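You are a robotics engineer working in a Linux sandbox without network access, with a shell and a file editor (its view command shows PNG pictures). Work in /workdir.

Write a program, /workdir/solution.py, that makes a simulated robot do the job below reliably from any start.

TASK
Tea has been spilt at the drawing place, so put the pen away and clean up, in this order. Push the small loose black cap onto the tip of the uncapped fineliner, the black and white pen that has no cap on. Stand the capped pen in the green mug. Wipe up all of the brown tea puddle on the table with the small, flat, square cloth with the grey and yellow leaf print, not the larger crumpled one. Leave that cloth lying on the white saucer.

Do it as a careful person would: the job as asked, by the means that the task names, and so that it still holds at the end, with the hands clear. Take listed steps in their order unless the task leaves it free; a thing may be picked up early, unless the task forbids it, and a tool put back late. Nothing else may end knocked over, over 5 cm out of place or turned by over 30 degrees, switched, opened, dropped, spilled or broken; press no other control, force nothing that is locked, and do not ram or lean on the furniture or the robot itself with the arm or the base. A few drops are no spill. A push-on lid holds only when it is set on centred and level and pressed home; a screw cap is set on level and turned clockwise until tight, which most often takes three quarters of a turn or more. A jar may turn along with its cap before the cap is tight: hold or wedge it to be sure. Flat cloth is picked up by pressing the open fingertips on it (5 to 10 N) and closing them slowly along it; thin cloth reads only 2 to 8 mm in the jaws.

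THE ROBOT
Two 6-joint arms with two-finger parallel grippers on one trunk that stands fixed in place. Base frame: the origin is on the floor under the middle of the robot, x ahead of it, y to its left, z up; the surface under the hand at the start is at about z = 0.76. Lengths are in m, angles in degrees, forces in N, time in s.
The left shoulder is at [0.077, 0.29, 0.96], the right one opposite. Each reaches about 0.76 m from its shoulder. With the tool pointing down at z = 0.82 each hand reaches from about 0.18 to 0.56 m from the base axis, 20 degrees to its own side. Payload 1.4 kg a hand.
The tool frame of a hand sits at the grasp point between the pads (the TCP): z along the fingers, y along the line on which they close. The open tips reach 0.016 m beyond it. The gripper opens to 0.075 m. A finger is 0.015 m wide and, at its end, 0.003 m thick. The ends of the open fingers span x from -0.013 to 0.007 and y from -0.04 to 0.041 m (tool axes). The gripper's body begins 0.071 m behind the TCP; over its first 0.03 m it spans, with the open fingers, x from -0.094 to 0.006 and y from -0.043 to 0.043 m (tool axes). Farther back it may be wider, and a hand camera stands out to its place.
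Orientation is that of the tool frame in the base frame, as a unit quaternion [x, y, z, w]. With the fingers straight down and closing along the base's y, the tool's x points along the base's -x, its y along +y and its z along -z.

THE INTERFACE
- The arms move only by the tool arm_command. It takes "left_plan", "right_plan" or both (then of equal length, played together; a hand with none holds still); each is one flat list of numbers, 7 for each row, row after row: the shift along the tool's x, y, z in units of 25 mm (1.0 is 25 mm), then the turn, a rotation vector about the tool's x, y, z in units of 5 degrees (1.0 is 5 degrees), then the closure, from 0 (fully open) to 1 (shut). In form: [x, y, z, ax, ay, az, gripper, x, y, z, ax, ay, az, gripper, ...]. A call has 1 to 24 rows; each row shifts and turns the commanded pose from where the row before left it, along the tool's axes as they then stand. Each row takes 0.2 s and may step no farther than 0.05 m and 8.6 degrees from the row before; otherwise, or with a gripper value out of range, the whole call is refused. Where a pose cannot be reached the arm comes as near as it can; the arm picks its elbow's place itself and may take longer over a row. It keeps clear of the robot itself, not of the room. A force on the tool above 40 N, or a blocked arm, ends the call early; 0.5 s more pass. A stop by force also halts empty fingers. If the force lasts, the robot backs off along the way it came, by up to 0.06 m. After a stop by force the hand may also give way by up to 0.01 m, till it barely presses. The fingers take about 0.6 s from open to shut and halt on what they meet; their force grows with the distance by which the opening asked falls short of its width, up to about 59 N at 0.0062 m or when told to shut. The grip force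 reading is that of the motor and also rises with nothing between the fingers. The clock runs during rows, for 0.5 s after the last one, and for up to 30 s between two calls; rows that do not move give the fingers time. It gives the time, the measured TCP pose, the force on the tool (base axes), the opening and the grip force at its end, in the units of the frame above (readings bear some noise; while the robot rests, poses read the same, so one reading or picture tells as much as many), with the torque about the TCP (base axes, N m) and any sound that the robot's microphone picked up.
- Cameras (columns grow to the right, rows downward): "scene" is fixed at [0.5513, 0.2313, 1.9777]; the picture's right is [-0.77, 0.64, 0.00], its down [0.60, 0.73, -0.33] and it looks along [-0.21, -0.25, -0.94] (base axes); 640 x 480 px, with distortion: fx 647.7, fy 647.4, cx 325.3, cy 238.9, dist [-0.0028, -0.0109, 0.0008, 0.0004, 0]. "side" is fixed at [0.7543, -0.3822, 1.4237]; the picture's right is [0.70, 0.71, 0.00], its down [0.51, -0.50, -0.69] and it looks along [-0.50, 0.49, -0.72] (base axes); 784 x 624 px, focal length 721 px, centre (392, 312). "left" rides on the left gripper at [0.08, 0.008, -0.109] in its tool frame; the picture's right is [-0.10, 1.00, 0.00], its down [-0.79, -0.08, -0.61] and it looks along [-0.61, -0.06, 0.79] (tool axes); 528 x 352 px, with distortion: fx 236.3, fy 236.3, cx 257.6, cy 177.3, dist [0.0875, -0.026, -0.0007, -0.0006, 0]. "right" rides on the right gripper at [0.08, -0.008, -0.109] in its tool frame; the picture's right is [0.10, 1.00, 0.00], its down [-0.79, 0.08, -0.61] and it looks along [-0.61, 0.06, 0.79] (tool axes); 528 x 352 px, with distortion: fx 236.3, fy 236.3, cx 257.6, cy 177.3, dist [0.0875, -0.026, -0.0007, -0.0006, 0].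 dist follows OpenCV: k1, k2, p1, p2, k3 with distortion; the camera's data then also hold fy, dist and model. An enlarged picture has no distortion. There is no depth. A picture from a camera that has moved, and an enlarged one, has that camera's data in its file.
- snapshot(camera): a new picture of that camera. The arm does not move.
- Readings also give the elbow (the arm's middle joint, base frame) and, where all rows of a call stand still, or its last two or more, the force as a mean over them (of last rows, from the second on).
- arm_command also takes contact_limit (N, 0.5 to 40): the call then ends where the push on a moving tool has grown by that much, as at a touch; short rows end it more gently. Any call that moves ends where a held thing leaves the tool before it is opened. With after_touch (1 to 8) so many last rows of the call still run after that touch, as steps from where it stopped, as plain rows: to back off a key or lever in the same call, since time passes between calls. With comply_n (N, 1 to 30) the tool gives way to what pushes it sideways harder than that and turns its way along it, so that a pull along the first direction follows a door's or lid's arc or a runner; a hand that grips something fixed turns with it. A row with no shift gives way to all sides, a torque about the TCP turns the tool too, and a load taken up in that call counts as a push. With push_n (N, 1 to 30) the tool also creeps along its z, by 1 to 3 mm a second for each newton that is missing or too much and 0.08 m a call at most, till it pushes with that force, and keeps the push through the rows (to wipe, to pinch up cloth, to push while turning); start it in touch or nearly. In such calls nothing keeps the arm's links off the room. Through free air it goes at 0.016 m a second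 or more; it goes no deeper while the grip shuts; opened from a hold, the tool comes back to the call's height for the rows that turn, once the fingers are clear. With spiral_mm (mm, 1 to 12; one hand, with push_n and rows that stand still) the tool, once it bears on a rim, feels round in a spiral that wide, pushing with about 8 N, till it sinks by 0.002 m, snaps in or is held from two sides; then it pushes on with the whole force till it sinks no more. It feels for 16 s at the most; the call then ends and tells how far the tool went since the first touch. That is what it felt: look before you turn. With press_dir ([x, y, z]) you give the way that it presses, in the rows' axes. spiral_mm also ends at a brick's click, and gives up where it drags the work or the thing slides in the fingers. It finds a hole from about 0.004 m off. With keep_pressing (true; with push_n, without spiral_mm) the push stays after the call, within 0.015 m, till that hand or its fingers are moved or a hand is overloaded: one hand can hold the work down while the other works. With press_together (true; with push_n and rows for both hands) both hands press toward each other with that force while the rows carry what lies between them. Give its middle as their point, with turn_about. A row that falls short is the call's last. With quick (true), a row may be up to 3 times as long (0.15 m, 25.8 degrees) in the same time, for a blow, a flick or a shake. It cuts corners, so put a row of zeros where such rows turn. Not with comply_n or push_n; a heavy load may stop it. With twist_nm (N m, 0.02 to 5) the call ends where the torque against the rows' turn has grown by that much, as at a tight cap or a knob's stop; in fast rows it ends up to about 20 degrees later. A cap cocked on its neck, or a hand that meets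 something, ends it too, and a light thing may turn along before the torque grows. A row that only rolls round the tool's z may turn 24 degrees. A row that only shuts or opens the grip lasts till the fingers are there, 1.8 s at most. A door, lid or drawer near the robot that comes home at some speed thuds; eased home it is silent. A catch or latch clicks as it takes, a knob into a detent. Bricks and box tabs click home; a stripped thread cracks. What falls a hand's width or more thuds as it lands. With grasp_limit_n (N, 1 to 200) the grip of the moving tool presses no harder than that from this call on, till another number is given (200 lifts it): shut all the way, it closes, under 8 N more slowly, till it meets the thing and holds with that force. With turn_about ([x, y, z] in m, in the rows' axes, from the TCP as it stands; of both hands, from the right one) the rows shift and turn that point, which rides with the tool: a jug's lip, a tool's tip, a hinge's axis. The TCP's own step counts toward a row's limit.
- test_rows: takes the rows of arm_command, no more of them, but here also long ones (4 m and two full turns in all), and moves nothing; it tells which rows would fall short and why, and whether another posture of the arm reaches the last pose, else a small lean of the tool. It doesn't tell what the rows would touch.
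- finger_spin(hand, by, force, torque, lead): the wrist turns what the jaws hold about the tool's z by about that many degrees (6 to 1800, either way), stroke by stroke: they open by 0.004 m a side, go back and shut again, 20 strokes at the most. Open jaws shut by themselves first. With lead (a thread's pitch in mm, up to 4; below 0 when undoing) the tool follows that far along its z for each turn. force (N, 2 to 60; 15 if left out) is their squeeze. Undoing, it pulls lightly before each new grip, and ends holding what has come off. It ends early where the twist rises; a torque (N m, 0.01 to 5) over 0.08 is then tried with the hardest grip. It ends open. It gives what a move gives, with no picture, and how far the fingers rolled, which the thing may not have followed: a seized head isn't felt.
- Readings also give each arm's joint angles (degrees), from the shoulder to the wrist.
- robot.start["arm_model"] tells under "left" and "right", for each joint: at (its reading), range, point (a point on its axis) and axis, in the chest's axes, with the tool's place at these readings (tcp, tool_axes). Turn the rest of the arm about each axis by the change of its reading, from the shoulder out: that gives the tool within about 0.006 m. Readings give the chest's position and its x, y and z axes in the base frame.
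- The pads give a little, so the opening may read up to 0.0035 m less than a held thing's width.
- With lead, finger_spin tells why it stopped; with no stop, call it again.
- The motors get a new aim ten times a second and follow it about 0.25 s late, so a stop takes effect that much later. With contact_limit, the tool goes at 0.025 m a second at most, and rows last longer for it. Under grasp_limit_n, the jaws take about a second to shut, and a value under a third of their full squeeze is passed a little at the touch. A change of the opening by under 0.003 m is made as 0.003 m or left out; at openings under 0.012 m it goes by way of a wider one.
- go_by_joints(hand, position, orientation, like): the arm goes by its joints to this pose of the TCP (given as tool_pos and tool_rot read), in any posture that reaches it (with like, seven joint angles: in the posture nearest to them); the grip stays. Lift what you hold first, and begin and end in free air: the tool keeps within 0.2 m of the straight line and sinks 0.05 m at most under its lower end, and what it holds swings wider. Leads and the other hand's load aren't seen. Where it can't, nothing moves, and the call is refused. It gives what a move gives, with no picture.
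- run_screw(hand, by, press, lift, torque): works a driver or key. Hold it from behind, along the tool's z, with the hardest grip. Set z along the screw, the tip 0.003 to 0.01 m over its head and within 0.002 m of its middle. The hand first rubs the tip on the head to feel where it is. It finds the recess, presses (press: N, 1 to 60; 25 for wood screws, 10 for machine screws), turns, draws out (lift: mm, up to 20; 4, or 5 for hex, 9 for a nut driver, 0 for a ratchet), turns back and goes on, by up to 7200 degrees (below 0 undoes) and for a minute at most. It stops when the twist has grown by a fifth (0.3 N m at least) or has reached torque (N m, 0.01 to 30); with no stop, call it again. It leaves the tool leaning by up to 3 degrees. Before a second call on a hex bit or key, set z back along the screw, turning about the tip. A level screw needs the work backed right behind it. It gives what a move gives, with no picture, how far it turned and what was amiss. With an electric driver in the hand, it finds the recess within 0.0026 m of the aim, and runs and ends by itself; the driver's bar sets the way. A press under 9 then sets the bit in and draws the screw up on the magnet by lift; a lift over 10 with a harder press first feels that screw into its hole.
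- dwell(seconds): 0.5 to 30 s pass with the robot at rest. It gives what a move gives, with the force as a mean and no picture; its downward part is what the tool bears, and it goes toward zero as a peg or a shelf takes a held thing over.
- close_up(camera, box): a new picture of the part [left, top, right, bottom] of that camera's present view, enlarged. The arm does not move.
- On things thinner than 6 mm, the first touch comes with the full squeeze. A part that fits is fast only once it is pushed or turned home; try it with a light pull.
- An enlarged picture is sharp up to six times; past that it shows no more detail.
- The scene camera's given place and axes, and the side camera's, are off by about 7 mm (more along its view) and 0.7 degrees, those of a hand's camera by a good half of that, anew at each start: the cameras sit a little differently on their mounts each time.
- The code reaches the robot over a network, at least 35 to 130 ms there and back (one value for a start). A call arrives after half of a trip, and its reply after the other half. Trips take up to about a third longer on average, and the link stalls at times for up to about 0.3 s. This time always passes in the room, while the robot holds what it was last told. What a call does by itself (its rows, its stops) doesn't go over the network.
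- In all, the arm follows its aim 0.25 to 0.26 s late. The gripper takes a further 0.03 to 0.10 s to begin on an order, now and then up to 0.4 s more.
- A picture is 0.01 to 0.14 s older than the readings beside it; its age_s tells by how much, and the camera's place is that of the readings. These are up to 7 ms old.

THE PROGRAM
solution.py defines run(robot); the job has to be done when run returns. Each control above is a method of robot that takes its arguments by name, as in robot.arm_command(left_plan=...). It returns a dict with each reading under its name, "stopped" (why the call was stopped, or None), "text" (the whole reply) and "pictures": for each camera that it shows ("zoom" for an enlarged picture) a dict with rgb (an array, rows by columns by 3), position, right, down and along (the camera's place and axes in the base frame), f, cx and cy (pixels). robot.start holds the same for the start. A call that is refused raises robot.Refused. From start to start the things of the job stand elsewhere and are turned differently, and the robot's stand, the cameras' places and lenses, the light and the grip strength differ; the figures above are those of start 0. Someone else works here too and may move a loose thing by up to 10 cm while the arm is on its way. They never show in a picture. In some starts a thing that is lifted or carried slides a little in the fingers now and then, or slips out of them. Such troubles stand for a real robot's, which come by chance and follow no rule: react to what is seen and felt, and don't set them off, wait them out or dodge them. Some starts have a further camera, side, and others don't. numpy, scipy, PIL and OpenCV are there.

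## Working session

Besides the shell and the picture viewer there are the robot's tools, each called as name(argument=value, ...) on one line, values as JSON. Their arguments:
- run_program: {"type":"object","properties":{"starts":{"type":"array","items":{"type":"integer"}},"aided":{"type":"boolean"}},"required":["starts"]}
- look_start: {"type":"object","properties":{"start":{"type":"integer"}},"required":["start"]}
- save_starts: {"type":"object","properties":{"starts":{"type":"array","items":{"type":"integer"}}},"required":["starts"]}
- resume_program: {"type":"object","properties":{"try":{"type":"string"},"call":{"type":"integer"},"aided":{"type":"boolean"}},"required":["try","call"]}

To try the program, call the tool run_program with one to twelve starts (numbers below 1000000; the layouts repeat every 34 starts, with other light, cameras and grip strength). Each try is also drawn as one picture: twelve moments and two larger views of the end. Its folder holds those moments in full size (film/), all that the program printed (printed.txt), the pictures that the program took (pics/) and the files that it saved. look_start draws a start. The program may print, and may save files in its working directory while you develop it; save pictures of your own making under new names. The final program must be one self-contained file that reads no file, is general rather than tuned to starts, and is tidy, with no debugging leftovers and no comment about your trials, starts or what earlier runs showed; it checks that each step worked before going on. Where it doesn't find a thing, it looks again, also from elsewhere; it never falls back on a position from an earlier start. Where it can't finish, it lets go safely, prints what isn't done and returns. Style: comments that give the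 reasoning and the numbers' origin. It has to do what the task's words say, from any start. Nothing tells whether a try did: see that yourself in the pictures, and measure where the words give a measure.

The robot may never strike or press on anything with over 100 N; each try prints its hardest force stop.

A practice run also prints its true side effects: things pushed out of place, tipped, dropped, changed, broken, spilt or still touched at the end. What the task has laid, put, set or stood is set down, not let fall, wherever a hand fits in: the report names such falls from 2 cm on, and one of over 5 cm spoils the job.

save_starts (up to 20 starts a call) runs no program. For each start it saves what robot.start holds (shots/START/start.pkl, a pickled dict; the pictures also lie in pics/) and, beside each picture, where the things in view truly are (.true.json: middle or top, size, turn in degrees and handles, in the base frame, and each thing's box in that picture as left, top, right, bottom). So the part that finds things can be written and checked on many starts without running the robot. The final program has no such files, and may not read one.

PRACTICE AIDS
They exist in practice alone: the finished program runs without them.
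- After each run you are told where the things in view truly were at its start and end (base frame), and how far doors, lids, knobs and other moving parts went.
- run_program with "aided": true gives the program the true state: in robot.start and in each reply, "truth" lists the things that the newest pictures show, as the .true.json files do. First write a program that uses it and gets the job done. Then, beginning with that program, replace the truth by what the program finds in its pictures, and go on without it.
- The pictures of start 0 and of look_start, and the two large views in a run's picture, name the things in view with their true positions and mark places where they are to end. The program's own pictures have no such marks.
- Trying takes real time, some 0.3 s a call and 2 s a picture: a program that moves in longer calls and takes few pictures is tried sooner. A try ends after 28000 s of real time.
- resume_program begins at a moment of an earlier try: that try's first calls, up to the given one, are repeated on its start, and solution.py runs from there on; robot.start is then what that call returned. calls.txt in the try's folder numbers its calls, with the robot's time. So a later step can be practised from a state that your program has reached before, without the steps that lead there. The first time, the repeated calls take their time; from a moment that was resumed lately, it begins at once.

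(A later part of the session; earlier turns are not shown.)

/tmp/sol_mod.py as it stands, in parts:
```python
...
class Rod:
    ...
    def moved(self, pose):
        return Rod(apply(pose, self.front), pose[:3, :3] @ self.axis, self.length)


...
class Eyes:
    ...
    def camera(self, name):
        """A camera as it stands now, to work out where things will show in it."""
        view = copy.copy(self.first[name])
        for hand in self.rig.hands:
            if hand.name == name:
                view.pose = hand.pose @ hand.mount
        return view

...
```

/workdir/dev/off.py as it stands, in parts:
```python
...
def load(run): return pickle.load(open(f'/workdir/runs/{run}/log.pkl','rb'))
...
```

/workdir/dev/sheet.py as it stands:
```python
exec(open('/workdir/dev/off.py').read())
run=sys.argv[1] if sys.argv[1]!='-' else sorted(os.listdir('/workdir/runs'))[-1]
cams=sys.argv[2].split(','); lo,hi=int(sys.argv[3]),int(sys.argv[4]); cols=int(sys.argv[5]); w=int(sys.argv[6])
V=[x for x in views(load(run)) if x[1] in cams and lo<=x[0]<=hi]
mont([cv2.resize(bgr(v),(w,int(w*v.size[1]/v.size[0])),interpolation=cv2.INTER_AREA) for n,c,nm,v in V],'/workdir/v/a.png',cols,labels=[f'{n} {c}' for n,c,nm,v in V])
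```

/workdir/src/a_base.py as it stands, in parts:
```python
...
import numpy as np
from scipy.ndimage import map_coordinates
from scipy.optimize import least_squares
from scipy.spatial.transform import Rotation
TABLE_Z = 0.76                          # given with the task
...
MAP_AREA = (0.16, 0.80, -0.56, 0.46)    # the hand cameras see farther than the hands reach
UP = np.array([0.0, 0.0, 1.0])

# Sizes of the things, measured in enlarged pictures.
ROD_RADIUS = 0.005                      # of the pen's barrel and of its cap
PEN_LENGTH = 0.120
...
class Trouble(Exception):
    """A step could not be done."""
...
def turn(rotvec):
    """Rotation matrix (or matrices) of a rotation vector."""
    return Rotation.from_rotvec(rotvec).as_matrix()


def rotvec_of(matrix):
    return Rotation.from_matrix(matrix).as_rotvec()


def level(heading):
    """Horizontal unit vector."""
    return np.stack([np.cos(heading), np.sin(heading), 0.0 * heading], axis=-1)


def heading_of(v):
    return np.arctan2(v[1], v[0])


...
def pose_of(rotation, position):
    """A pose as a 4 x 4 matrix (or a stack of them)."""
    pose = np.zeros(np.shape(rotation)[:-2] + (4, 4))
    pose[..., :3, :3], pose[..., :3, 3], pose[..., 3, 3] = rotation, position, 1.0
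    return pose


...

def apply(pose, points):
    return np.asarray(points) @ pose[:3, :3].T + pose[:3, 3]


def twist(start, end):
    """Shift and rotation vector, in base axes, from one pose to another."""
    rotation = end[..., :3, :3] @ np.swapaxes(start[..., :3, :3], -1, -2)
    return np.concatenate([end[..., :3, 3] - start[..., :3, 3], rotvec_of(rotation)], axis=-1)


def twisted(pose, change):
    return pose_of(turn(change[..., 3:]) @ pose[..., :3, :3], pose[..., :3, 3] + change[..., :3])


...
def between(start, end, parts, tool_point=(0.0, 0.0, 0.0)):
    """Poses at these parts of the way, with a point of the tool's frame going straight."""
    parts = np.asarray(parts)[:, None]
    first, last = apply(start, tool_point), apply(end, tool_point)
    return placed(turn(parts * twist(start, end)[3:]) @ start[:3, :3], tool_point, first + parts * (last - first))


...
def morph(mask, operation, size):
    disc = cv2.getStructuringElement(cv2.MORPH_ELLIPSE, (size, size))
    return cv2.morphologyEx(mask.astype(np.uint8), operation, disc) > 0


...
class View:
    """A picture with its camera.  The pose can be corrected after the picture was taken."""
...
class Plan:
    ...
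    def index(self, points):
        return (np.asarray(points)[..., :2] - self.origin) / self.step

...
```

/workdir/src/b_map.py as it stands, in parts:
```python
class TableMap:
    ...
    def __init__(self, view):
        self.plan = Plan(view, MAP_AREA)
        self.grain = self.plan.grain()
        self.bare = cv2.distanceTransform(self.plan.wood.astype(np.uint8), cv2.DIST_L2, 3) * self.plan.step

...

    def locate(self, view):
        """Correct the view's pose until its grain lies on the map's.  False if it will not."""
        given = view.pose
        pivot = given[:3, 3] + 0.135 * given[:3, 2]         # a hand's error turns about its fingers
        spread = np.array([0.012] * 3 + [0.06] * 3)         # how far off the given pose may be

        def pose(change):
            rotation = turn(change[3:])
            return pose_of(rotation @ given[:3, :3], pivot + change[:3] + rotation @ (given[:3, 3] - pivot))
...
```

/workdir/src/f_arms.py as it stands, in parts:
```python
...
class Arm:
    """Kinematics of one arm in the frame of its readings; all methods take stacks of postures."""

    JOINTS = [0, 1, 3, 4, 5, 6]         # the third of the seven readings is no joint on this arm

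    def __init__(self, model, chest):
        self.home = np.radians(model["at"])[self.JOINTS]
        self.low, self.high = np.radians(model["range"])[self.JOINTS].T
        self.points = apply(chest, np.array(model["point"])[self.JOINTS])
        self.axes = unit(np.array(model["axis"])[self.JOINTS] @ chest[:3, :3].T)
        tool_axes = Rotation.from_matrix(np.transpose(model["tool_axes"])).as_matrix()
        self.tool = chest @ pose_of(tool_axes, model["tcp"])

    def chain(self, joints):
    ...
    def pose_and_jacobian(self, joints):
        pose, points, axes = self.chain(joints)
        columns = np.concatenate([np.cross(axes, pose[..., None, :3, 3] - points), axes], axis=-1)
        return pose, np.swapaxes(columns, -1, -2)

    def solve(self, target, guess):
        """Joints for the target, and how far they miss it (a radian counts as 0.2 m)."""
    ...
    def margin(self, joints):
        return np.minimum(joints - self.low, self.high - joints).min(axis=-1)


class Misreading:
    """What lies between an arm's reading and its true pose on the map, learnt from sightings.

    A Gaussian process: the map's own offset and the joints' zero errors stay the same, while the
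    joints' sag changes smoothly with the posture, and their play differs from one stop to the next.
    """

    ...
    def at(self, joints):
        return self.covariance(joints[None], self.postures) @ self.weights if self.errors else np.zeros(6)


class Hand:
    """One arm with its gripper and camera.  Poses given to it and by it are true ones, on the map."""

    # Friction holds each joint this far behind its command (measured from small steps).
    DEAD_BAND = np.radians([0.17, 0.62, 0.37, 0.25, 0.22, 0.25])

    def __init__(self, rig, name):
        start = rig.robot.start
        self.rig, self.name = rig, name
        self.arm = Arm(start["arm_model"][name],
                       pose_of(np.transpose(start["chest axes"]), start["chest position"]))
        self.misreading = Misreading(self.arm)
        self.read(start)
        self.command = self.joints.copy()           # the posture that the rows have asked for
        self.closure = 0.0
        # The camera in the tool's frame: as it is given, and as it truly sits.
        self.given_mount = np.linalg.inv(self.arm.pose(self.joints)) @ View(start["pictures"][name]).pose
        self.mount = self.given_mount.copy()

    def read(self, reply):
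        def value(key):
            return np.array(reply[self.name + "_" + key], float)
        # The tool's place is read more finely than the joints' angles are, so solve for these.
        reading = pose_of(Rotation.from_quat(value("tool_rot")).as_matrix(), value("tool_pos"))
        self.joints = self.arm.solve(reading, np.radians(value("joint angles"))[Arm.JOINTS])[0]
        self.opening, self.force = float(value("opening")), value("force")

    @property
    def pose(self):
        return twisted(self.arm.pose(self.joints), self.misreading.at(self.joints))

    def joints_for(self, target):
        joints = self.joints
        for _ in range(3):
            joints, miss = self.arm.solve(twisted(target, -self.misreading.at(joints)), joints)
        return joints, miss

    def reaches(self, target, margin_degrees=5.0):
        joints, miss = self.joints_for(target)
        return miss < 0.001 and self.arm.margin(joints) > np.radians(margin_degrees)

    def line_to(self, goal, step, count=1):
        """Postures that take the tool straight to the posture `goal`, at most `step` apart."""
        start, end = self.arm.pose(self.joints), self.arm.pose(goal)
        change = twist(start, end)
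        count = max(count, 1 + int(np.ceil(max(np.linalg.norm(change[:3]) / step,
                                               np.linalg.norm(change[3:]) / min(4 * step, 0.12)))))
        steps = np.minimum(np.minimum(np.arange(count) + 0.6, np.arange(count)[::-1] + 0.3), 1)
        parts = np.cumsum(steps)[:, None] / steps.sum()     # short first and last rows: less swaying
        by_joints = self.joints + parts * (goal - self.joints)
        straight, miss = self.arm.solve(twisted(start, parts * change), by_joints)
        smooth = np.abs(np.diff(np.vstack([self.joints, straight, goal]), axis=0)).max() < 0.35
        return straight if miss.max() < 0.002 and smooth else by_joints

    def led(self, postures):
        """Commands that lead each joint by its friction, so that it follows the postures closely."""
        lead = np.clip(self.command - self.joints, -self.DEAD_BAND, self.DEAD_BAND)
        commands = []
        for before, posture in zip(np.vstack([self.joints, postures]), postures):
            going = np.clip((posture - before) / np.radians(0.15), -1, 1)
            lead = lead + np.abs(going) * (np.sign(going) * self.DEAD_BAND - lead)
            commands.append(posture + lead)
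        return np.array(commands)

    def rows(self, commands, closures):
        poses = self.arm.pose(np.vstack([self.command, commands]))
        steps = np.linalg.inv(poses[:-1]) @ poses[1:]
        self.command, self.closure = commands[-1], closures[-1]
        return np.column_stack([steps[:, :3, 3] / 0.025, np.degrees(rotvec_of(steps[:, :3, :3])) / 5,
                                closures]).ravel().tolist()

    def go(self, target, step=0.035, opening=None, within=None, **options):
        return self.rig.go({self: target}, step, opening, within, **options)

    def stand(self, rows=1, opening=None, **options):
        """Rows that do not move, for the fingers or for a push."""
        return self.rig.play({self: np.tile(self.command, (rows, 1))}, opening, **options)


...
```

View /workdir/start0/pics/000_scene.png

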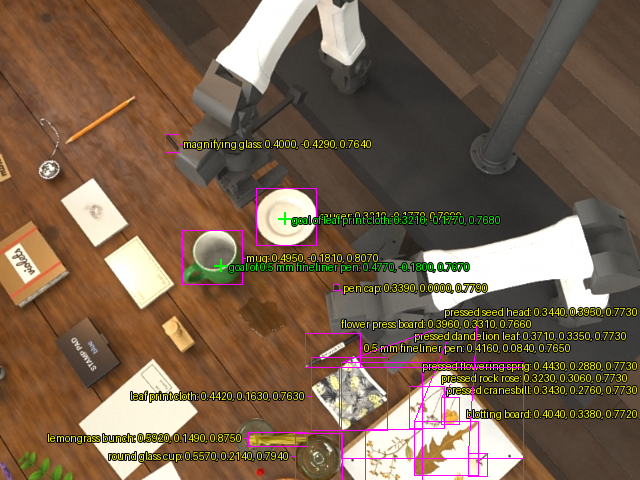

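```bash
cd /workdir && cat tools_tab.py && python3 - <<'E'
import json,glob,numpy as np
for s in range(34):
    T={}
    for f in glob.glob(f'shots/{s}/pics/*.true.json'):
        d=json.load(open(f))
        if isinstance(d,dict): d=d.get('things',d)
        for t in d:
            if 'centre' in t and not (t['name']=='pen cap' and t['centre'][1]>0.3): T[t['name']]=t
    g=lambda n: (np.round(T[n]['centre'][:2],3).tolist() if n in T else None)
    m=T.get('mug',{})
    print(s,'cap',g('pen cap'),'pen',g('0.5 mm fineliner pen'),T.get('0.5 mm fineliner pen',{}).get('turn'),'cloth',g('leaf print cloth'),'mug',g('mug'),m.get('turn'),'saucer',g('saucer'))
print(m); print(T['0.5 mm fineliner pen']); print(T['leaf print cloth']); print(T['saucer'])
E
```

```text
import pickle, json, glob, sys, os
import numpy as np
def truth(s):
    T={}
    for f in glob.glob(f'shots/{s}/pics/*.true.json'):
        for t in json.load(open(f))['things']:
            n=t['name']+('_top' if 'top' in t else '')
            T[n]=t
    return T
if __name__=='__main__':
  for s in sorted(int(x) for x in os.listdir('shots')):
    d=pickle.load(open(f'shots/{s}/start.pkl','rb'))
    T=truth(s)
    def g(n,*ks):
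        t=T.get(n)
        return None if t is None else [t.get(k) for k in ks]
    print(s, list(d['pictures']), 'L',d['left_tool_pos'],'R',d['right_tool_pos'], d['chest position'])
    print('    pen',g('0.5 mm fineliner pen','centre','yaw','tilt'),'cap',g('pen cap','centre','yaw','tilt','size'))
    print('    mug',g('mug_top','top','yaw'),'sau',g('saucer','centre'),'cloth',g('leaf print cloth','centre','lies_open'))
0 cap [0.339, 0.0] pen [0.416, 0.084] None cloth [0.442, 0.163] mug [0.495, -0.181] None saucer [0.321, -0.177]
1 cap [0.339, -0.05] pen [0.416, 0.034] None cloth [0.442, 0.113] mug [0.484, -0.224] None saucer [0.336, -0.322]
2 cap [0.339, 0.05] pen [0.416, 0.134] None cloth [0.442, 0.213] mug [0.493, -0.105] None saucer [0.426, -0.222]
3 cap [0.389, -0.05] pen [0.466, 0.034] None cloth [0.492, 0.113] mug [0.537, -0.265] None saucer [0.378, -0.309]
4 cap [0.339, 0.0] pen [0.416, 0.084] None cloth [0.442, 0.163] mug [0.486, -0.243] None saucer [0.338, -0.113]
5 cap [0.339, 0.0] pen [0.416, 0.084] None cloth [0.442, 0.163] mug [0.498, -0.236] None saucer [0.343, -0.222]
6 cap [0.339, 0.05] pen [0.416, 0.134] None cloth [0.442, 0.213] mug [0.487, -0.186] None saucer [0.329, -0.075]
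7 cap [0.389, -0.05] pen [0.466, 0.034] None cloth [0.492, 0.113] mug [0.545, -0.285] None saucer [0.379, -0.23]
8 cap [0.389, 0.05] pen [0.466, 0.134] None cloth [0.492, 0.213] mug [0.546, -0.2] None saucer [0.379, -0.107]
9 cap [0.389, 0.0] pen [0.466, 0.084] None cloth [0.492, 0.163] mug None None saucer [0.374, -0.28]
10 cap [0.389, 0.0] pen [0.466, 0.084] None cloth [0.492, 0.163] mug [0.55, -0.218] None saucer [0.407, -0.282]
11 cap [0.339, -0.05] pen [0.416, 0.034] None cloth [0.442, 0.113] mug [0.486, -0.316] None saucer [0.321, -0.204]
12 cap [0.289, 0.05] pen [0.366, 0.134] None cloth [0.392, 0.213] mug [0.45, -0.168] None saucer [0.3, -0.235]
13 cap [0.339, 0.05] pen [0.416, 0.134] None cloth [0.442, 0.213] mug [0.5, -0.168] None saucer [0.37, -0.215]
14 cap [0.289, 0.05] pen [0.366, 0.134] None cloth [0.392, 0.213] mug [0.429, -0.184] None saucer [0.284, -0.077]
15 cap [0.289, 0.05] pen [0.366, 0.134] None cloth [0.392, 0.213] mug [0.456, -0.215] None saucer [0.317, -0.129]
16 cap [0.389, 0.0] pen [0.466, 0.084] None cloth [0.492, 0.163] mug [0.533, -0.211] None saucer [0.375, -0.12]
17 cap [0.389, -0.05] pen [0.466, 0.034] None cloth [0.492, 0.113] mug [0.512, -0.354] None saucer [0.385, -0.187]
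18 cap [0.389, 0.0] pen [0.466, 0.084] None cloth [0.492, 0.163] mug [0.537, -0.188] None saucer [0.37, -0.134]
19 cap [0.339, -0.05] pen [0.416, 0.034] None cloth [0.442, 0.113] mug [0.489, -0.227] None saucer [0.338, -0.21]
20 cap [0.389, 0.05] pen [0.466, 0.134] None cloth [0.492, 0.213] mug [0.54, -0.186] None saucer [0.363, -0.079]
21 cap [0.339, 0.05] pen [0.416, 0.134] None cloth [0.442, 0.213] mug [0.483, -0.177] None saucer [0.307, -0.062]
22 cap [0.339, 0.0] pen [0.416, 0.084] None cloth [0.442, 0.163] mug [0.496, -0.309] None saucer [0.321, -0.115]
23 cap [0.389, -0.05] pen [0.466, 0.034] None cloth [0.492, 0.113] mug [0.561, -0.251] None saucer [0.389, -0.254]
24 cap None pen [0.416, 0.084] None cloth [0.442, 0.163] mug [0.491, -0.299] None saucer [0.317, -0.245]
25 cap [0.339, 0.0] pen [0.416, 0.084] None cloth [0.442, 0.163] mug [0.488, -0.295] None saucer [0.308, -0.17]
26 cap [0.389, 0.05] pen [0.466, 0.134] None cloth [0.492, 0.213] mug [0.511, -0.142] None saucer [0.357, -0.212]
27 cap [0.339, 0.05] pen [0.416, 0.134] None cloth [0.442, 0.213] mug [0.462, -0.245] None saucer [0.329, -0.035]
28 cap [0.389, 0.0] pen [0.466, 0.084] None cloth [0.492, 0.163] mug [0.549, -0.185] None saucer [0.386, -0.288]
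29 cap [0.389, -0.05] pen [0.466, 0.034] None cloth [0.492, 0.113] mug [0.531, -0.328] None saucer [0.384, -0.319]
30 cap [0.389, 0.05] pen [0.466, 0.134] None cloth [0.492, 0.213] mug [0.55, -0.168] None saucer [0.368, -0.162]
31 cap [0.339, 0.0] pen [0.416, 0.084] None cloth [0.442, 0.163] mug [0.491, -0.25] None saucer [0.316, -0.17]
32 cap [0.339, -0.05] pen [0.416, 0.034] None cloth [0.442, 0.113] mug [0.47, -0.254] None saucer [0.317, -0.204]
33 cap [0.339, 0.05] pen [0.416, 0.134] None cloth [0.442, 0.213] mug [0.5, -0.168] None saucer [0.363, -0.17]
{'name': 'mug', 'centre': [0.5, -0.168, 0.807], 'size': [0.116, 0.078, 0.095], 'yaw': -90.0, 'tilt': 0, 'foot_top_z': [0.76, 0.855], 'handles': [[0.5, -0.222, 0.815]], 'box': [-3, 187, 98, 267]}
{'name': '0.5 mm fineliner pen', 'centre': [0.416, 0.134, 0.765], 'size': [0.01, 0.01, 0.12], 'yaw': -99.0, 'tilt': 90, 'foot_top_z': [0.76, 0.77], 'box': [209, 92, 226, 169]}
{'name': 'leaf print cloth', 'centre': [0.442, 0.213, 0.763], 'corners': [[0.493, 0.254, 0.762], [0.397, 0.265, 0.762], [0.394, 0.167, 0.767], [0.49, 0.163, 0.768]], 'top_z': 0.768, 'own_corners': [[0.397, 0.265, 0.762], [0.392, 0.255, 0.766], [0.488, 0.256, 0.766], [0.493, 0.254, 0.762]], 'lies_open': 0.55, 'box': [238, 104, 310, 174]}
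{'name': 'saucer', 'centre': [0.363, -0.17, 0.769], 'size': [0.12, 0.12, 0.018], 'yaw': -23.0, 'tilt': 0, 'foot_top_z': [0.76, 0.778], 'box': [-17, 103, 39, 176]}
```

```bash
cd /workdir && cat runs/010_start0/printed.txt | cut -c1-420; cat runs/013_start0/printed.txt | cut -c1-260
```

```text
[5 4s] map offset [-7.5  4.1  0. ]
[6 4s] side True (971, 1111)
[9 13s] left True (180, 343) surprise [-3.   5.7 -1.5] [ 0.4 -0.3 -0.1]
[11 17s] above left p [431.7 168.3 788.5] open 75.0 F [1.2, -0.3, 1.7] grip 0.1 []
[12 20s] pressed left p [437.4 165.8 778.3] open 75.0 F [-1.59, 0.6, 4.76] grip 0.1 []
[13 20s] cloth {'centre': [0.443, 0.163, 0.763], 'top_z': 0.774, 'lies_open': 0.54, 'own_corners': [[0.398, 0.215, 0.762], [0.393, 0.205, 0.767], [0.488, 0.206, 0.766], [0.493, 0.204, 0.762]]}
[14 30s] closed left p [447.1 165.9 778.1] open 7.0 F [-3.28, 1.49, 9.71] grip 18.3 []
[15 30s] cloth {'centre': [0.453, 0.164, 0.771], 'top_z': 0.797, 'lies_open': 0.26, 'own_corners': [[0.419, 0.202, 0.763], [0.408, 0.193, 0.772], [0.476, 0.193, 0.772], [0.48, 0.195, 0.762]]}
[16 32s] stand left p [447.1 165.9 778.1] open 7.0 F [-3.5, 1.78, 9.9] grip 18.5 []
[17 33s] up left p [420.  168.1 792.7] open 6.7 F [2.4, 0.9, -2.8] grip 17.9 []
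[18 33s] cloth {'centre': [0.425, 0.166, 0.781], 'top_z': 0.811, 'lies_open': 0.23, 'own_corners': [[0.387, 0.199, 0.764], [0.379, 0.193, 0.784], [0.446, 0.197, 0.77], [0.448, 0.197, 0.762]]}
[19 35s] up left p [423.3 168.7 861.7] open 6.7 F [-4.4, 1.5, -3.2] grip 18.1 []
[20 35s] cloth {'centre': [0.428, 0.165, 0.85], 'top_z': 0.88, 'lies_open': 0.23, 'own_corners': [[0.39, 0.198, 0.834], [0.382, 0.192, 0.854], [0.449, 0.195, 0.838], [0.451, 0.195, 0.829]]}
[21 35s] left True (236, 379) surprise [-1.3 -0.1  1.7] [ 0.3  0.3 -0.2]
[23 39s] cloth {'centre': [0.46, -0.045, 0.845], 'top_z': 0.872, 'lies_open': 0.22, 'own_corners': [[0.445, -0.002, 0.82], [0.433, 0.001, 0.84], [0.495, -0.03, 0.835], [0.497, -0.032, 0.826]]}
[24 41s] down left p [446.3 -44.7 784.1] open 6.7 F [5.2, -4.3, 7.7] grip 17.5 []
[25 41s] cloth {'centre': [0.455, -0.046, 0.772], 'top_z': 0.797, 'lies_open': 0.25, 'own_corners': [[0.445, 0.001, 0.763], [0.436, 0.001, 0.768], [0.488, -0.03, 0.772], [0.489, -0.028, 0.762]]}
[26 44s] pressed left p [446.2 -44.6 783.7] open 6.7 F [0.12, 0.19, 8.77] grip 17.4 []
[27 44s] cloth {'centre': [0.455, -0.046, 0.772], 'top_z': 0.797, 'lies_open': 0.25, 'own_corners': [[0.445, 0.001, 0.763], [0.436, 0.001, 0.768], [0.488, -0.03, 0.772], [0.489, -0.028, 0.762]]}
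[29 46s] cloth {'centre': [0.463, -0.044, 0.839], 'top_z': 0.866, 'lies_open': 0.21, 'own_corners': [[0.45, -0.003, 0.814], [0.44, 0.002, 0.834], [0.499, -0.033, 0.826], [0.499, -0.036, 0.816]]}
[30 48s] down left p [456.7 -39.3 782.6] open 6.7 F [-1.2, 0.4, 12.7] grip 17.2 []
[31 50s] wipe left p [477.  -47.3 782.6] open 6.7 F [-8.6, 4.7, 12.6] grip 17.3 []
[32 51s] wipe left p [476.6 -45.  782.8] open 6.7 F [0.1, -5.2, 8.0] grip 17.2 []
[33 53s] wipe left p [472.  -43.8 782.8] open 6.7 F [-0.8, -0.2, 3.7] grip 17.8 []
[34 55s] wipe left p [462.  -49.6 783.1] open 6.7 F [-0.2, 3.2, 5.5] grip 17.5 []
[35 56s] wipe left p [464.9 -55.7 782.4] open 6.7 F [-3.5, 9.0, 9.9] grip 17.6 []
[36 58s] wipe left p [473.7 -61.9 782.6] open 6.7 F [-9.6, 8.9, 10.9] grip 17.8 []
[37 59s] wipe left p [479.4 -57.9 782.7] open 6.7 F [-9.8, 4.6, 11.2] grip 17.4 []
[38 59s] cloth {'centre': [0.487, -0.062, 0.771], 'top_z': 0.796, 'lies_open': 0.23, 'own_corners': [[0.47, -0.015, 0.762], [0.463, -0.018, 0.766], [0.519, -0.045, 0.77], [0.518, -0.044, 0.762]]}
[40 61s] cloth {'centre': [0.464, -0.043, 0.846], 'top_z': 0.874, 'lies_open': 0.2, 'own_corners': [[0.45, -0.004, 0.82], [0.438, 0.001, 0.841], [0.499, -0.031, 0.832], [0.498, -0.033, 0.824]]}
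[392.9  90.  759.9]
[59 66s] before true tip [-3.2  0.4  0.1] tilts 52 50
[67 94s] tilted tip [-0.8  2.1  0.4] ang [11.8  0.3] cap [-1.4 -1.3  0.5] FL [4. 4. 0.] FR [2. 1. 2.] []
[70 94s] tilted true tip [-0.   2.6  0.7] tilts 39 50
[71 96s]  12 [ 0.3 -0.   0. ] tip [-0.   1.9  1.5] ang [11.7  0.2] cap [-1.3 -1.5  0.3] FL [-2.  3.  1.] FR [ 1.  0. -1.] []
[72 98s]  12 [ 1. -0.  0.] tip [0.6 1.5 1.6] ang [11.9  0.2] cap [-1.8 -1.1  0.1] FL [-0.  4.  1.] FR [ 3. -0.  1.] []
[73 99s]  12 [ 2. -0.  0.] tip [1.2 1.9 1.8] ang [12.   0.4] cap [-1.9 -1.2 -0.1] FL [-2.  2.  1.] FR [0. 1. 6.] []
[74 99s] touch true tip [0.  1.3 1. ] tilts 39 50
[75 101s]  12 [ 2.  -0.5 -0. ] tip [1.2 1.3 2. ] ang [12.1  0.4] cap [-1.9 -0.9 -0.1] FL [1. 7. 1.] FR [3. 0. 2.] []
[76 102s]  12 [ 2. -1.  0.] tip [1.4 1.1 2. ] ang [12.1  0.1] cap [-2.2 -0.8 -0.6] FL [-2.  6.  2.] FR [1. 1. 5.] []
[77 104s]  12 [ 2.  -1.5 -0. ] tip [1.4 0.1 2.1] ang [12.2  0.1] cap [-2.3 -0.1 -0.6] FL [-0.  6.  2.] FR [ 2. -0.  3.] []
[80 104s] slid true tip [0.8 0.5 1.2] tilts 39 51
[81 105s]  10 [ 2.  -1.2 -0. ] tip [ 3.4 -1.3  0.9] ang [11.3  0.1] cap [-2.8  0.1  0. ] FL [-3. -1. -1.] FR [ 2.  1. -1.] []
[82 107s]  8 [ 2.  -1.2 -0. ] tip [ 5.  -0.9  0.7] ang [9.7 0.2] cap [-3.1  0.2  0.3] FL [-3. -2. -1.] FR [ 2. -0.  0.] []
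[83 108s]  6 [ 2.  -1.2 -0. ] tip [ 5.6 -1.2  1. ] ang [7.6 0.2] cap [-3.3  0.4  0.5] FL [-4. -2. -1.] FR [ 2. -1.  0.] []
[84 110s]  4 [ 2.  -1.2 -0. ] tip [ 6.5 -1.3  0.9] ang [5.9 0.2] cap [-3.9  0.7  0.8] FL [-5. -2. -1.] FR [2. 1. 1.] []
[85 111s]  2 [ 2.  -1.2 -0. ] tip [ 7.6 -1.3  0.7] ang [4.2 0.5] cap [-4.1  0.7  0.7] FL [-3. -0. -0.] FR [ 2. -0. -0.] []
[86 112s]  0 [ 2.  -1.2 -0. ] tip [ 9.2 -1.5  0.8] ang [2.5 0.7] cap [-4.2  0.6  0.8] FL [-4. -2. -1.] FR [ 2. -1.  1.] []
[89 112s] straight true tip [ 7.8 -0.2 -0.2] tilts 49 51
[90 114s]  0 [ 3. -0. -0.] tip [19.  -0.4  0.4] ang [2.  0.9] cap [-5.2 -0.5  1.1] FL [-4. -2. -1.] FR [2. 1. 3.] []
[91 116s]  0 [ 3. -0. -0.] tip [23.3 -0.7  0.1] ang [0.9 0.4] cap [-5.1 -1.6  0.7] FL [-5.  0. -0.] FR [2. 1. 4.] []
[92 117s]  0 [ 3. -0. -0.] tip [23.5 -1.  -0.1] ang [0.3 0.2] cap [-4.4 -2.4  0.5] FL [-7. -1. -0.] FR [3. 1. 3.] []
[93 119s]  0 [ 3. -0. -0.] tip [23.5 -1.   0. ] ang [0.3 0.2] cap [-4.3 -2.5  0.5] FL [-7. -1.  0.] FR [3. 2. 2.] []
[94 120s]  0 [ 3. -0. -0.] tip [23.4 -1.   0.1] ang [0.3 0.2] cap [-4.2 -2.5  0.4] FL [-6. -1. -0.] FR [2. 1. 2.] []
[95 122s]  0 [ 3. -0. -0.] tip [23.6 -0.8  0.1] ang [0.3 0.2] cap [-4.2 -2.6  0.4] FL [-6. -1. -1.] FR [2. 1. 3.] []
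[96 123s]  0 [ 3. -0. -0.] tip [23.6 -0.8  0.2] ang [0.4 0.2] cap [-4.2 -2.6  0.4] FL [-7. -1.  0.] FR [ 3. -0.  2.] []
[97 124s]  0 [ 3. -0. -0.] tip [23.5 -0.7  0.2] ang [0.4 0.2] cap [-4.2 -2.7  0.3] FL [-5. -1. -0.] FR [3. 2. 3.] []
[100 124s] end true tip [21.3  0.1  0.2] tilts 50 50
```

```bash
cd /workdir && python3 dev/sheet.py 010_start0 side,scene,left 12 45 4 390
```

```text
(no output)
```

View /workdir/v/a.png

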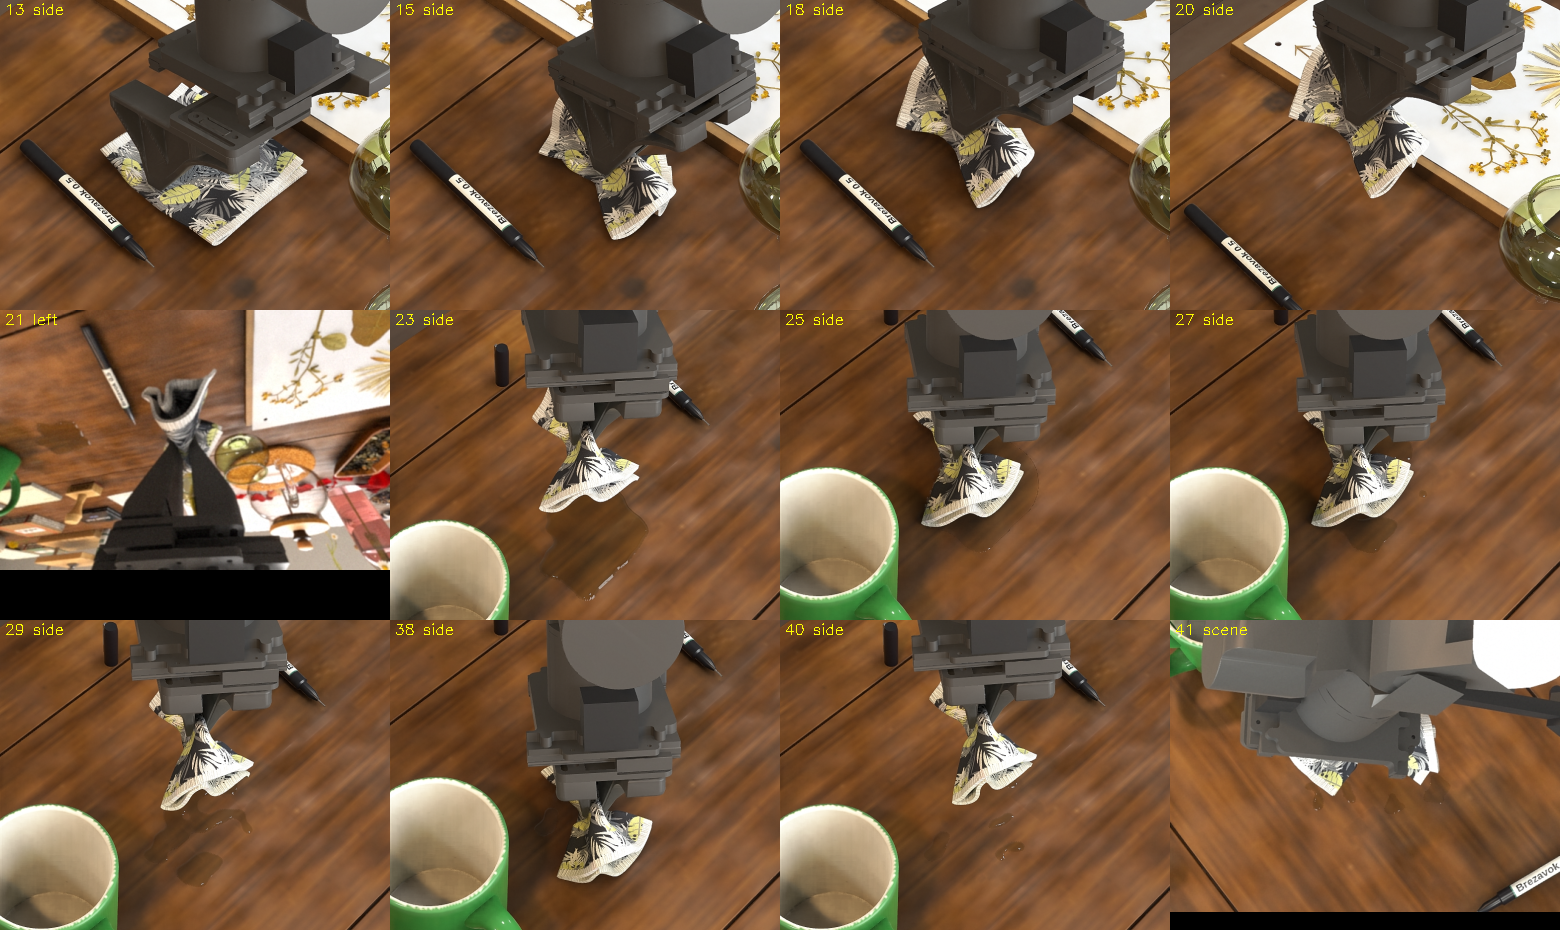

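```bash
cd /workdir && cp -r src /tmp/src_v0 && python3 -c "import scipy,numpy,cv2;print(scipy.__version__,numpy.__version__,cv2.__version__)" && python3 - <<'E'
import re
p='src/a_base.py'; s=open(p).read()
s=s.replace('''    return Rotation.from_rotvec(rotvec).as_matrix()
''','''    return Rotation.from_rotvec(np.reshape(rotvec, (-1, 3))).as_matrix().reshape(np.shape(rotvec) + (3,))
''').replace('''    return Rotation.from_matrix(matrix).as_rotvec()
''','''    return Rotation.from_matrix(matrix.reshape(-1, 3, 3)).as_rotvec().reshape(matrix.shape[:-1])
''').replace('''def heading_of(v):''','''def rising(heading, rise):
    """Unit vector (or vectors) that points so far above the horizontal."""
    return level(heading) * np.cos(rise)[..., None] + UP * np.sin(rise)[..., None]


def heading_of(v):''').replace('''def apply(pose, points):
    return np.asarray(points) @ pose[:3, :3].T + pose[:3, 3]
''','''def apply(pose, points):
    """Points of a pose's frame in the base frame: one pose and any points, or any poses and one point."""
    return (pose[..., :3, :3] @ np.asarray(points, float)[..., None])[..., 0] + pose[..., :3, 3]
''').replace('''    pose = np.zeros(np.shape(rotation)[:-2] + (4, 4))
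''','''    pose = np.zeros(np.broadcast_shapes(np.shape(rotation)[:-2], np.shape(position)[:-1]) + (4, 4))
''').replace('''from scipy.ndimage import map_coordinates
''','''from scipy.interpolate import interp1d
from scipy.ndimage import map_coordinates
''')
open(p,'w').write(s)

p='src/b_map.py'; s=open(p).read()
a=s.index('        self.bare = cv2'); b=s.index('    def locate')
s=s[:a]+'''        bare = morph(self.plan.wood, cv2.MORPH_CLOSE, 25)       # the pen and its cap will be gone
        self.bare = cv2.distanceTransform(bare.astype(np.uint8), cv2.DIST_L2, 3) * self.plan.step

    def bare_under(self, points):
        """How far the wood is bare all round the spots under these points."""
        return map_coordinates(self.bare, np.moveaxis(self.plan.index(points), -1, 0), order=1)

    def bare_behind(self, points, camera):
        """The same for the spots that a camera sees behind the points."""
        rays = points - camera
        return self.bare_under(points + rays * (TABLE_Z - points[..., 2:]) / np.minimum(rays[..., 2:], -1e-3))

'''+s[b:]
open(p,'w').write(s)

p='src/f_arms.py'; s=open(p).read()
s=s.replace('''no joint on this arm
''','''no joint on this arm
    STIFFNESS = np.array([80, 80, 80, 10, 10, 10])      # N m per radian, from pushes on the table
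''')
s=s.replace('''        return np.minimum(joints - self.low, self.high - joints).min(axis=-1)
''','''        return np.minimum(joints - self.low, self.high - joints).min(axis=-1)

    def give(self, joints, tool_point, force):
        """How far past a posture the soft joints must be sent to exert a force at that point."""
        pose, jacobian = self.pose_and_jacobian(joints)
        torque = np.cross(pose[..., :3, :3] @ tool_point, force)
        wrench = np.concatenate([np.broadcast_to(force, torque.shape), torque], axis=-1)
        return np.sum(jacobian * wrench[..., None], axis=-2) / self.STIFFNESS
''')
a=s.index('class Hand:')
s=s[:a]+'''class Hand:
    """One arm with its gripper and camera.  Poses given to it and by it are true ones, on the map."""

    # Friction holds each joint this far behind its command (measured from small steps).
    DEAD_BAND = np.radians([0.17, 0.62, 0.37, 0.25, 0.22, 0.25])

    def __init__(self, rig, name):
        start = rig.robot.start
        self.rig, self.name = rig, name
        self.arm = Arm(start["arm_model"][name],
                       pose_of(np.transpose(start["chest axes"]), start["chest position"]))
        self.shoulder = self.arm.points[0]
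        self.misreading = Misreading(self.arm)
        self.read(start)
        self.command = self.joints.copy()           # the posture that the rows have asked for
        self.closure = 0.0
        self.holds, self.load = None, None          # the name of what it holds, and that in tool axes
        # The camera in the tool's frame: as it is given, and as it truly sits.
        self.given_mount = np.linalg.inv(self.arm.pose(self.joints)) @ View(start["pictures"][name]).pose
        self.mount = self.given_mount.copy()

    def read(self, reply):
        def value(key):
            return np.array(reply[self.name + "_" + key], float)
        # The tool's place is read more finely than the joints' angles are, so solve for these.
        reading = pose_of(Rotation.from_quat(value("tool_rot")).as_matrix(), value("tool_pos"))
        self.joints = self.arm.solve(reading, np.radians(value("joint angles"))[Arm.JOINTS])[0]
        self.opening = float(value("opening"))

    @property
    def pose(self):
        return twisted(self.arm.pose(self.joints), self.misreading.at(self.joints))

    @property
    def rod(self):
        """What the hand holds, on the map."""
        return self.load.moved(self.pose)

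    def bearing(self, point):
        return heading_of(point - self.shoulder)

    def joints_for(self, targets):
        """The posture for a pose, or the postures for a stack of poses that lie near each other."""
        joints = self.arm.home
        for _ in range(3):
            error = self.misreading.at(joints.reshape(-1, 6).mean(axis=0))
            joints, miss = self.arm.solve(twisted(targets, -error), joints)
        if miss.max() > 0.005:
            raise Trouble(f"the {self.name} hand cannot reach that far")
        return joints

    def paced(self, postures, step):
        """The way through the postures in rows of at most `step`, short at first and last: less swaying."""
        way = np.vstack([self.joints, postures])
        poses = self.arm.pose(way)
        change = twist(poses[:-1], poses[1:])
        rows = np.cumsum(np.maximum(np.linalg.norm(change[:, :3], axis=1) / step,
                                    np.linalg.norm(change[:, 3:], axis=1) / min(4 * step, 0.12)) + 1e-6)
        count = np.arange(1 + np.ceil(rows[-1]))
        parts = np.cumsum(np.minimum(np.minimum(count + 0.6, count[::-1] + 0.3), 1))
        return interp1d(np.append(0, rows / rows[-1]), way, axis=0)(parts / parts[-1])

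    def led(self, postures):
        """Commands that lead each joint by its friction, so that it follows the postures closely."""
        lead = np.clip(self.command - self.joints, -self.DEAD_BAND, self.DEAD_BAND)
        commands = []
        for before, posture in zip(np.vstack([self.joints, postures]), postures):
            going = np.clip((posture - before) / np.radians(0.15), -1, 1)
            lead = lead + np.abs(going) * (np.sign(going) * self.DEAD_BAND - lead)
            commands.append(posture + lead)
        return np.array(commands)

    def rows(self, commands, closures):
        poses = self.arm.pose(np.vstack([self.command, commands]))
        steps = np.linalg.inv(poses[:-1]) @ poses[1:]
        self.command, self.closure = commands[-1], closures[-1]
        return np.column_stack([steps[:, :3, 3] / 0.025, np.degrees(rotvec_of(steps[:, :3, :3])) / 5,
                                closures]).ravel().tolist()

    def follow(self, postures, step=0.035):
        self.rig.play({self: self.led(self.paced(postures, step))})

    def go(self, target, step=0.035, within=None):
        """Move straight to the target; then, if asked, correct the pose to `within` that."""
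        goal, start = self.joints_for(target), self.arm.pose(self.joints)
        parts = np.linspace(0, 1, 9)[1:]
        by_joints = self.joints + parts[:, None] * (goal - self.joints)
        straight, miss = self.arm.solve(between(start, self.arm.pose(goal), parts), by_joints)
        self.follow(straight if miss.max() < 0.002 else by_joints, step)
        if within:
            self.settle(goal, within)

    def settle(self, goal, within):
        """Small steps toward the posture.  Each lands about a millimetre off, so try a few."""
        owed = 0.0
        for _ in range(6):
            change = twist(self.arm.pose(self.joints), self.arm.pose(goal))
            if np.linalg.norm(change * [1, 1, 1, 0.05, 0.05, 0.05]) < within:
                break
            error = np.clip(goal - self.joints, -0.03, 0.03)
            lead = self.DEAD_BAND * np.clip(error / np.radians([0.3, 0.15, 0.3, 0.4, 0.4, 0.4]), -1, 1)
            self.rig.play({self: np.linspace(self.command, goal + lead + owed, 3)[1:]})
            owed = owed + 0.4 * error

    def fingers(self, opening, rows=1, **options):
        """Open or shut the fingers, by even steps over so many rows."""
        self.rig.play({self: np.tile(self.command, (rows, 1))}, 1 - opening / FULL_OPENING, **options)

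    def release(self, opening, rows=3):
        self.holds = self.load = None
        self.fingers(opening, rows)


class Rig:
    """Both hands, and the one way by which they are moved."""

    def __init__(self, robot):
        self.robot = robot
        self.left, self.right = self.hands = Hand(self, "left"), Hand(self, "right")
        self.heard = ""

    def other(self, hand):
        return self.right if hand is self.left else self.left

    def play(self, paths, closure=None, **options):
        """Send commanded postures, equally many for each hand.  Trouble if that is cut short."""
        paths = self.fine_enough(paths)
        count = len(next(iter(paths.values())))
        closures = {hand: np.linspace(hand.closure, hand.closure if closure is None else closure, count + 1)[1:]
                    for hand in paths}
        for first in range(0, count, 24):
            part = slice(first, first + 24)
            reply = self.robot.arm_command(**options, **{
                hand.name + "_plan": hand.rows(path[part], closures[hand][part]) for hand, path in paths.items()})
            self.heard += str(reply.get("heard") or "")
            for hand in self.hands:
                hand.read(reply)
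                if reply["stopped"] and hand in paths:      # the robot has set its own aim
                    hand.command = hand.joints.copy()
            for hand in self.hands:
                if hand.holds and hand.opening < EMPTY:
                    name, hand.holds, hand.load = hand.holds, None, None
                    raise Trouble(f"the {name} slipped out of the {hand.name} hand")
            if reply["stopped"]:
                raise Trouble(f"a move was stopped: {reply['stopped']}")

    @staticmethod
    def fine_enough(paths):
        """Split rows that would step farther than the 0.05 m and 8.6 degrees allowed."""
        starts = {hand: np.vstack([hand.command, path]) for hand, path in paths.items()}
        parts = 1
        for hand, postures in starts.items():
            poses = hand.arm.pose(postures)
            change = twist(poses[:-1], poses[1:])
            sizes = np.maximum(np.linalg.norm(change[:, :3], axis=1) / 0.046,
                               np.linalg.norm(change[:, 3:], axis=1) / np.radians(8.2))
            parts = np.maximum(parts, np.ceil(sizes).astype(int))
        return {hand: np.vstack([np.linspace(a, b, n + 1)[1:] for a, b, n in zip(p, p[1:], parts)])
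                for hand, p in starts.items()}
'''
open(p,'w').write(s)

p='src/a_base.py'; s=open(p).read()
s=s.replace('''UP = np.array([0.0, 0.0, 1.0])
''','''UP = np.array([0.0, 0.0, 1.0])
FULL_OPENING = 0.075
EMPTY = 0.0015                          # even thin cloth holds the jaws 2 mm apart
''')
open(p,'w').write(s)
E
python3 - <<'E'
import pickle,numpy as np
d=pickle.load(open('/workdir/shots/0/start.pkl','rb'))
m=d['arm_model']['right']
for k in m: print(k,m[k])
import json,glob
for s in range(0,34):
    for f in glob.glob(f'/workdir/shots/{s}/pics/*.true.json'):
        t=[t for t in json.load(open(f))['things'] if t['name']=='mug' and 'centre' in t]
        if t: print(s,t[0]['yaw'],end='; '); break
print()
for s in range(0,12):
    d=pickle.load(open(f'/workdir/shots/{s}/start.pkl','rb')); print(s,np.round(d['pictures']['scene']['position'],2),d['left_tool_pos'],d['right_tool_pos'])
E
```

```text
1.16.1 2.3.5 4.12.0
at [15.37, 12.36, 0.0, 95.93, 72.41, 90.34, 15.32]
range [[-148.0, 173.0], [-88.0, 118.0], [0.0, 0.0], [2.0, 175.0], [-88.0, 88.0], [2.0, 178.0], [-118.0, 118.0]]
point [[0.06, -0.3, -0.0409], [0.0793, -0.2947, 0.0], [0.0793, -0.2947, 0.0], [0.1337, -0.2797, 0.2579], [0.3762, -0.213, 0.238], [0.4134, -0.2028, 0.1635], [0.375, -0.2136, 0.1287]]
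axis [[0.0, 0.0, 1.0], [-0.2651, 0.9642, 0.0], [0.0, 0.0, 0.0], [-0.2651, 0.9642, 0.0], [-0.2651, 0.9642, 0.0], [-0.9642, -0.2651, 0.0121], [-0.0101, -0.009, -0.9999]]
slides [False, False, False, False, False, False, False]
tcp [0.3297, -0.2148, -0.0019]
tool_axes [[-1.0, -0.0009, 0.0101], [-0.001, 1.0, -0.009], [-0.0101, -0.009, -0.9999]]
0 -2.0; 1 -90.0; 2 0.0; 3 113.0; 4 80.0; 5 109.0; 6 -13.0; 7 58.0; 8 -120.0; 10 -90.0; 11 -65.0; 12 -90.0; 13 -90.0; 14 80.0; 15 95.0; 16 -96.0; 17 -169.0; 18 -73.0; 19 76.0; 20 -9.0; 21 -91.0; 22 69.0; 23 -80.0; 24 -178.0; 25 -126.0; 26 -179.0; 27 111.0; 28 -91.0; 29 -118.0; 30 -90.0; 31 19.0; 32 84.0; 33 -90.0; 
0 [0.55 0.23 1.98] [0.3073, 0.1324, 0.9584] [0.3296, -0.2148, 0.9582]
1 [0.28 0.19 1.81] [0.2919, 0.4177, 0.9811] [0.3298, -0.2157, 0.9861]
2 [ 0.51 -0.21  2.04] [0.3086, 0.1252, 0.9592] [0.3085, -0.1244, 0.9584]
3 [ 0.43 -0.21  1.71] [0.3232, 0.09, 0.9585] [0.2722, -0.1924, 1.0204]
4 [ 0.39 -0.16  2.07] [0.3031, 0.1385, 0.9588] [0.353, -0.179, 0.9586]
5 [0.32 0.43 2.15] [0.3476, 0.4918, 0.9579] [0.3565, -0.1719, 0.9588]
6 [ 0.48 -0.01  1.69] [0.295, 0.1585, 0.989] [0.3009, -0.1417, 1.0058]
7 [0.63 0.06 1.8 ] [0.2886, 0.421, 0.9876] [0.3163, -0.2347, 1.0224]
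8 [ 0.49 -0.19  1.69] [0.352, 0.1792, 0.9587] [0.2996, -0.1452, 0.9821]
9 [ 0.41 -0.08  1.8 ] [0.2787, 0.4405, 0.9573] [0.2917, -0.1642, 1.0044]
10 [0.28 0.13 1.8 ] [0.2767, 0.4411, 0.9562] [0.3697, -0.2093, 0.9584]
11 [0.59 0.01 1.68] [0.323, 0.0806, 0.9598] [0.3102, -0.2438, 0.9849]
```

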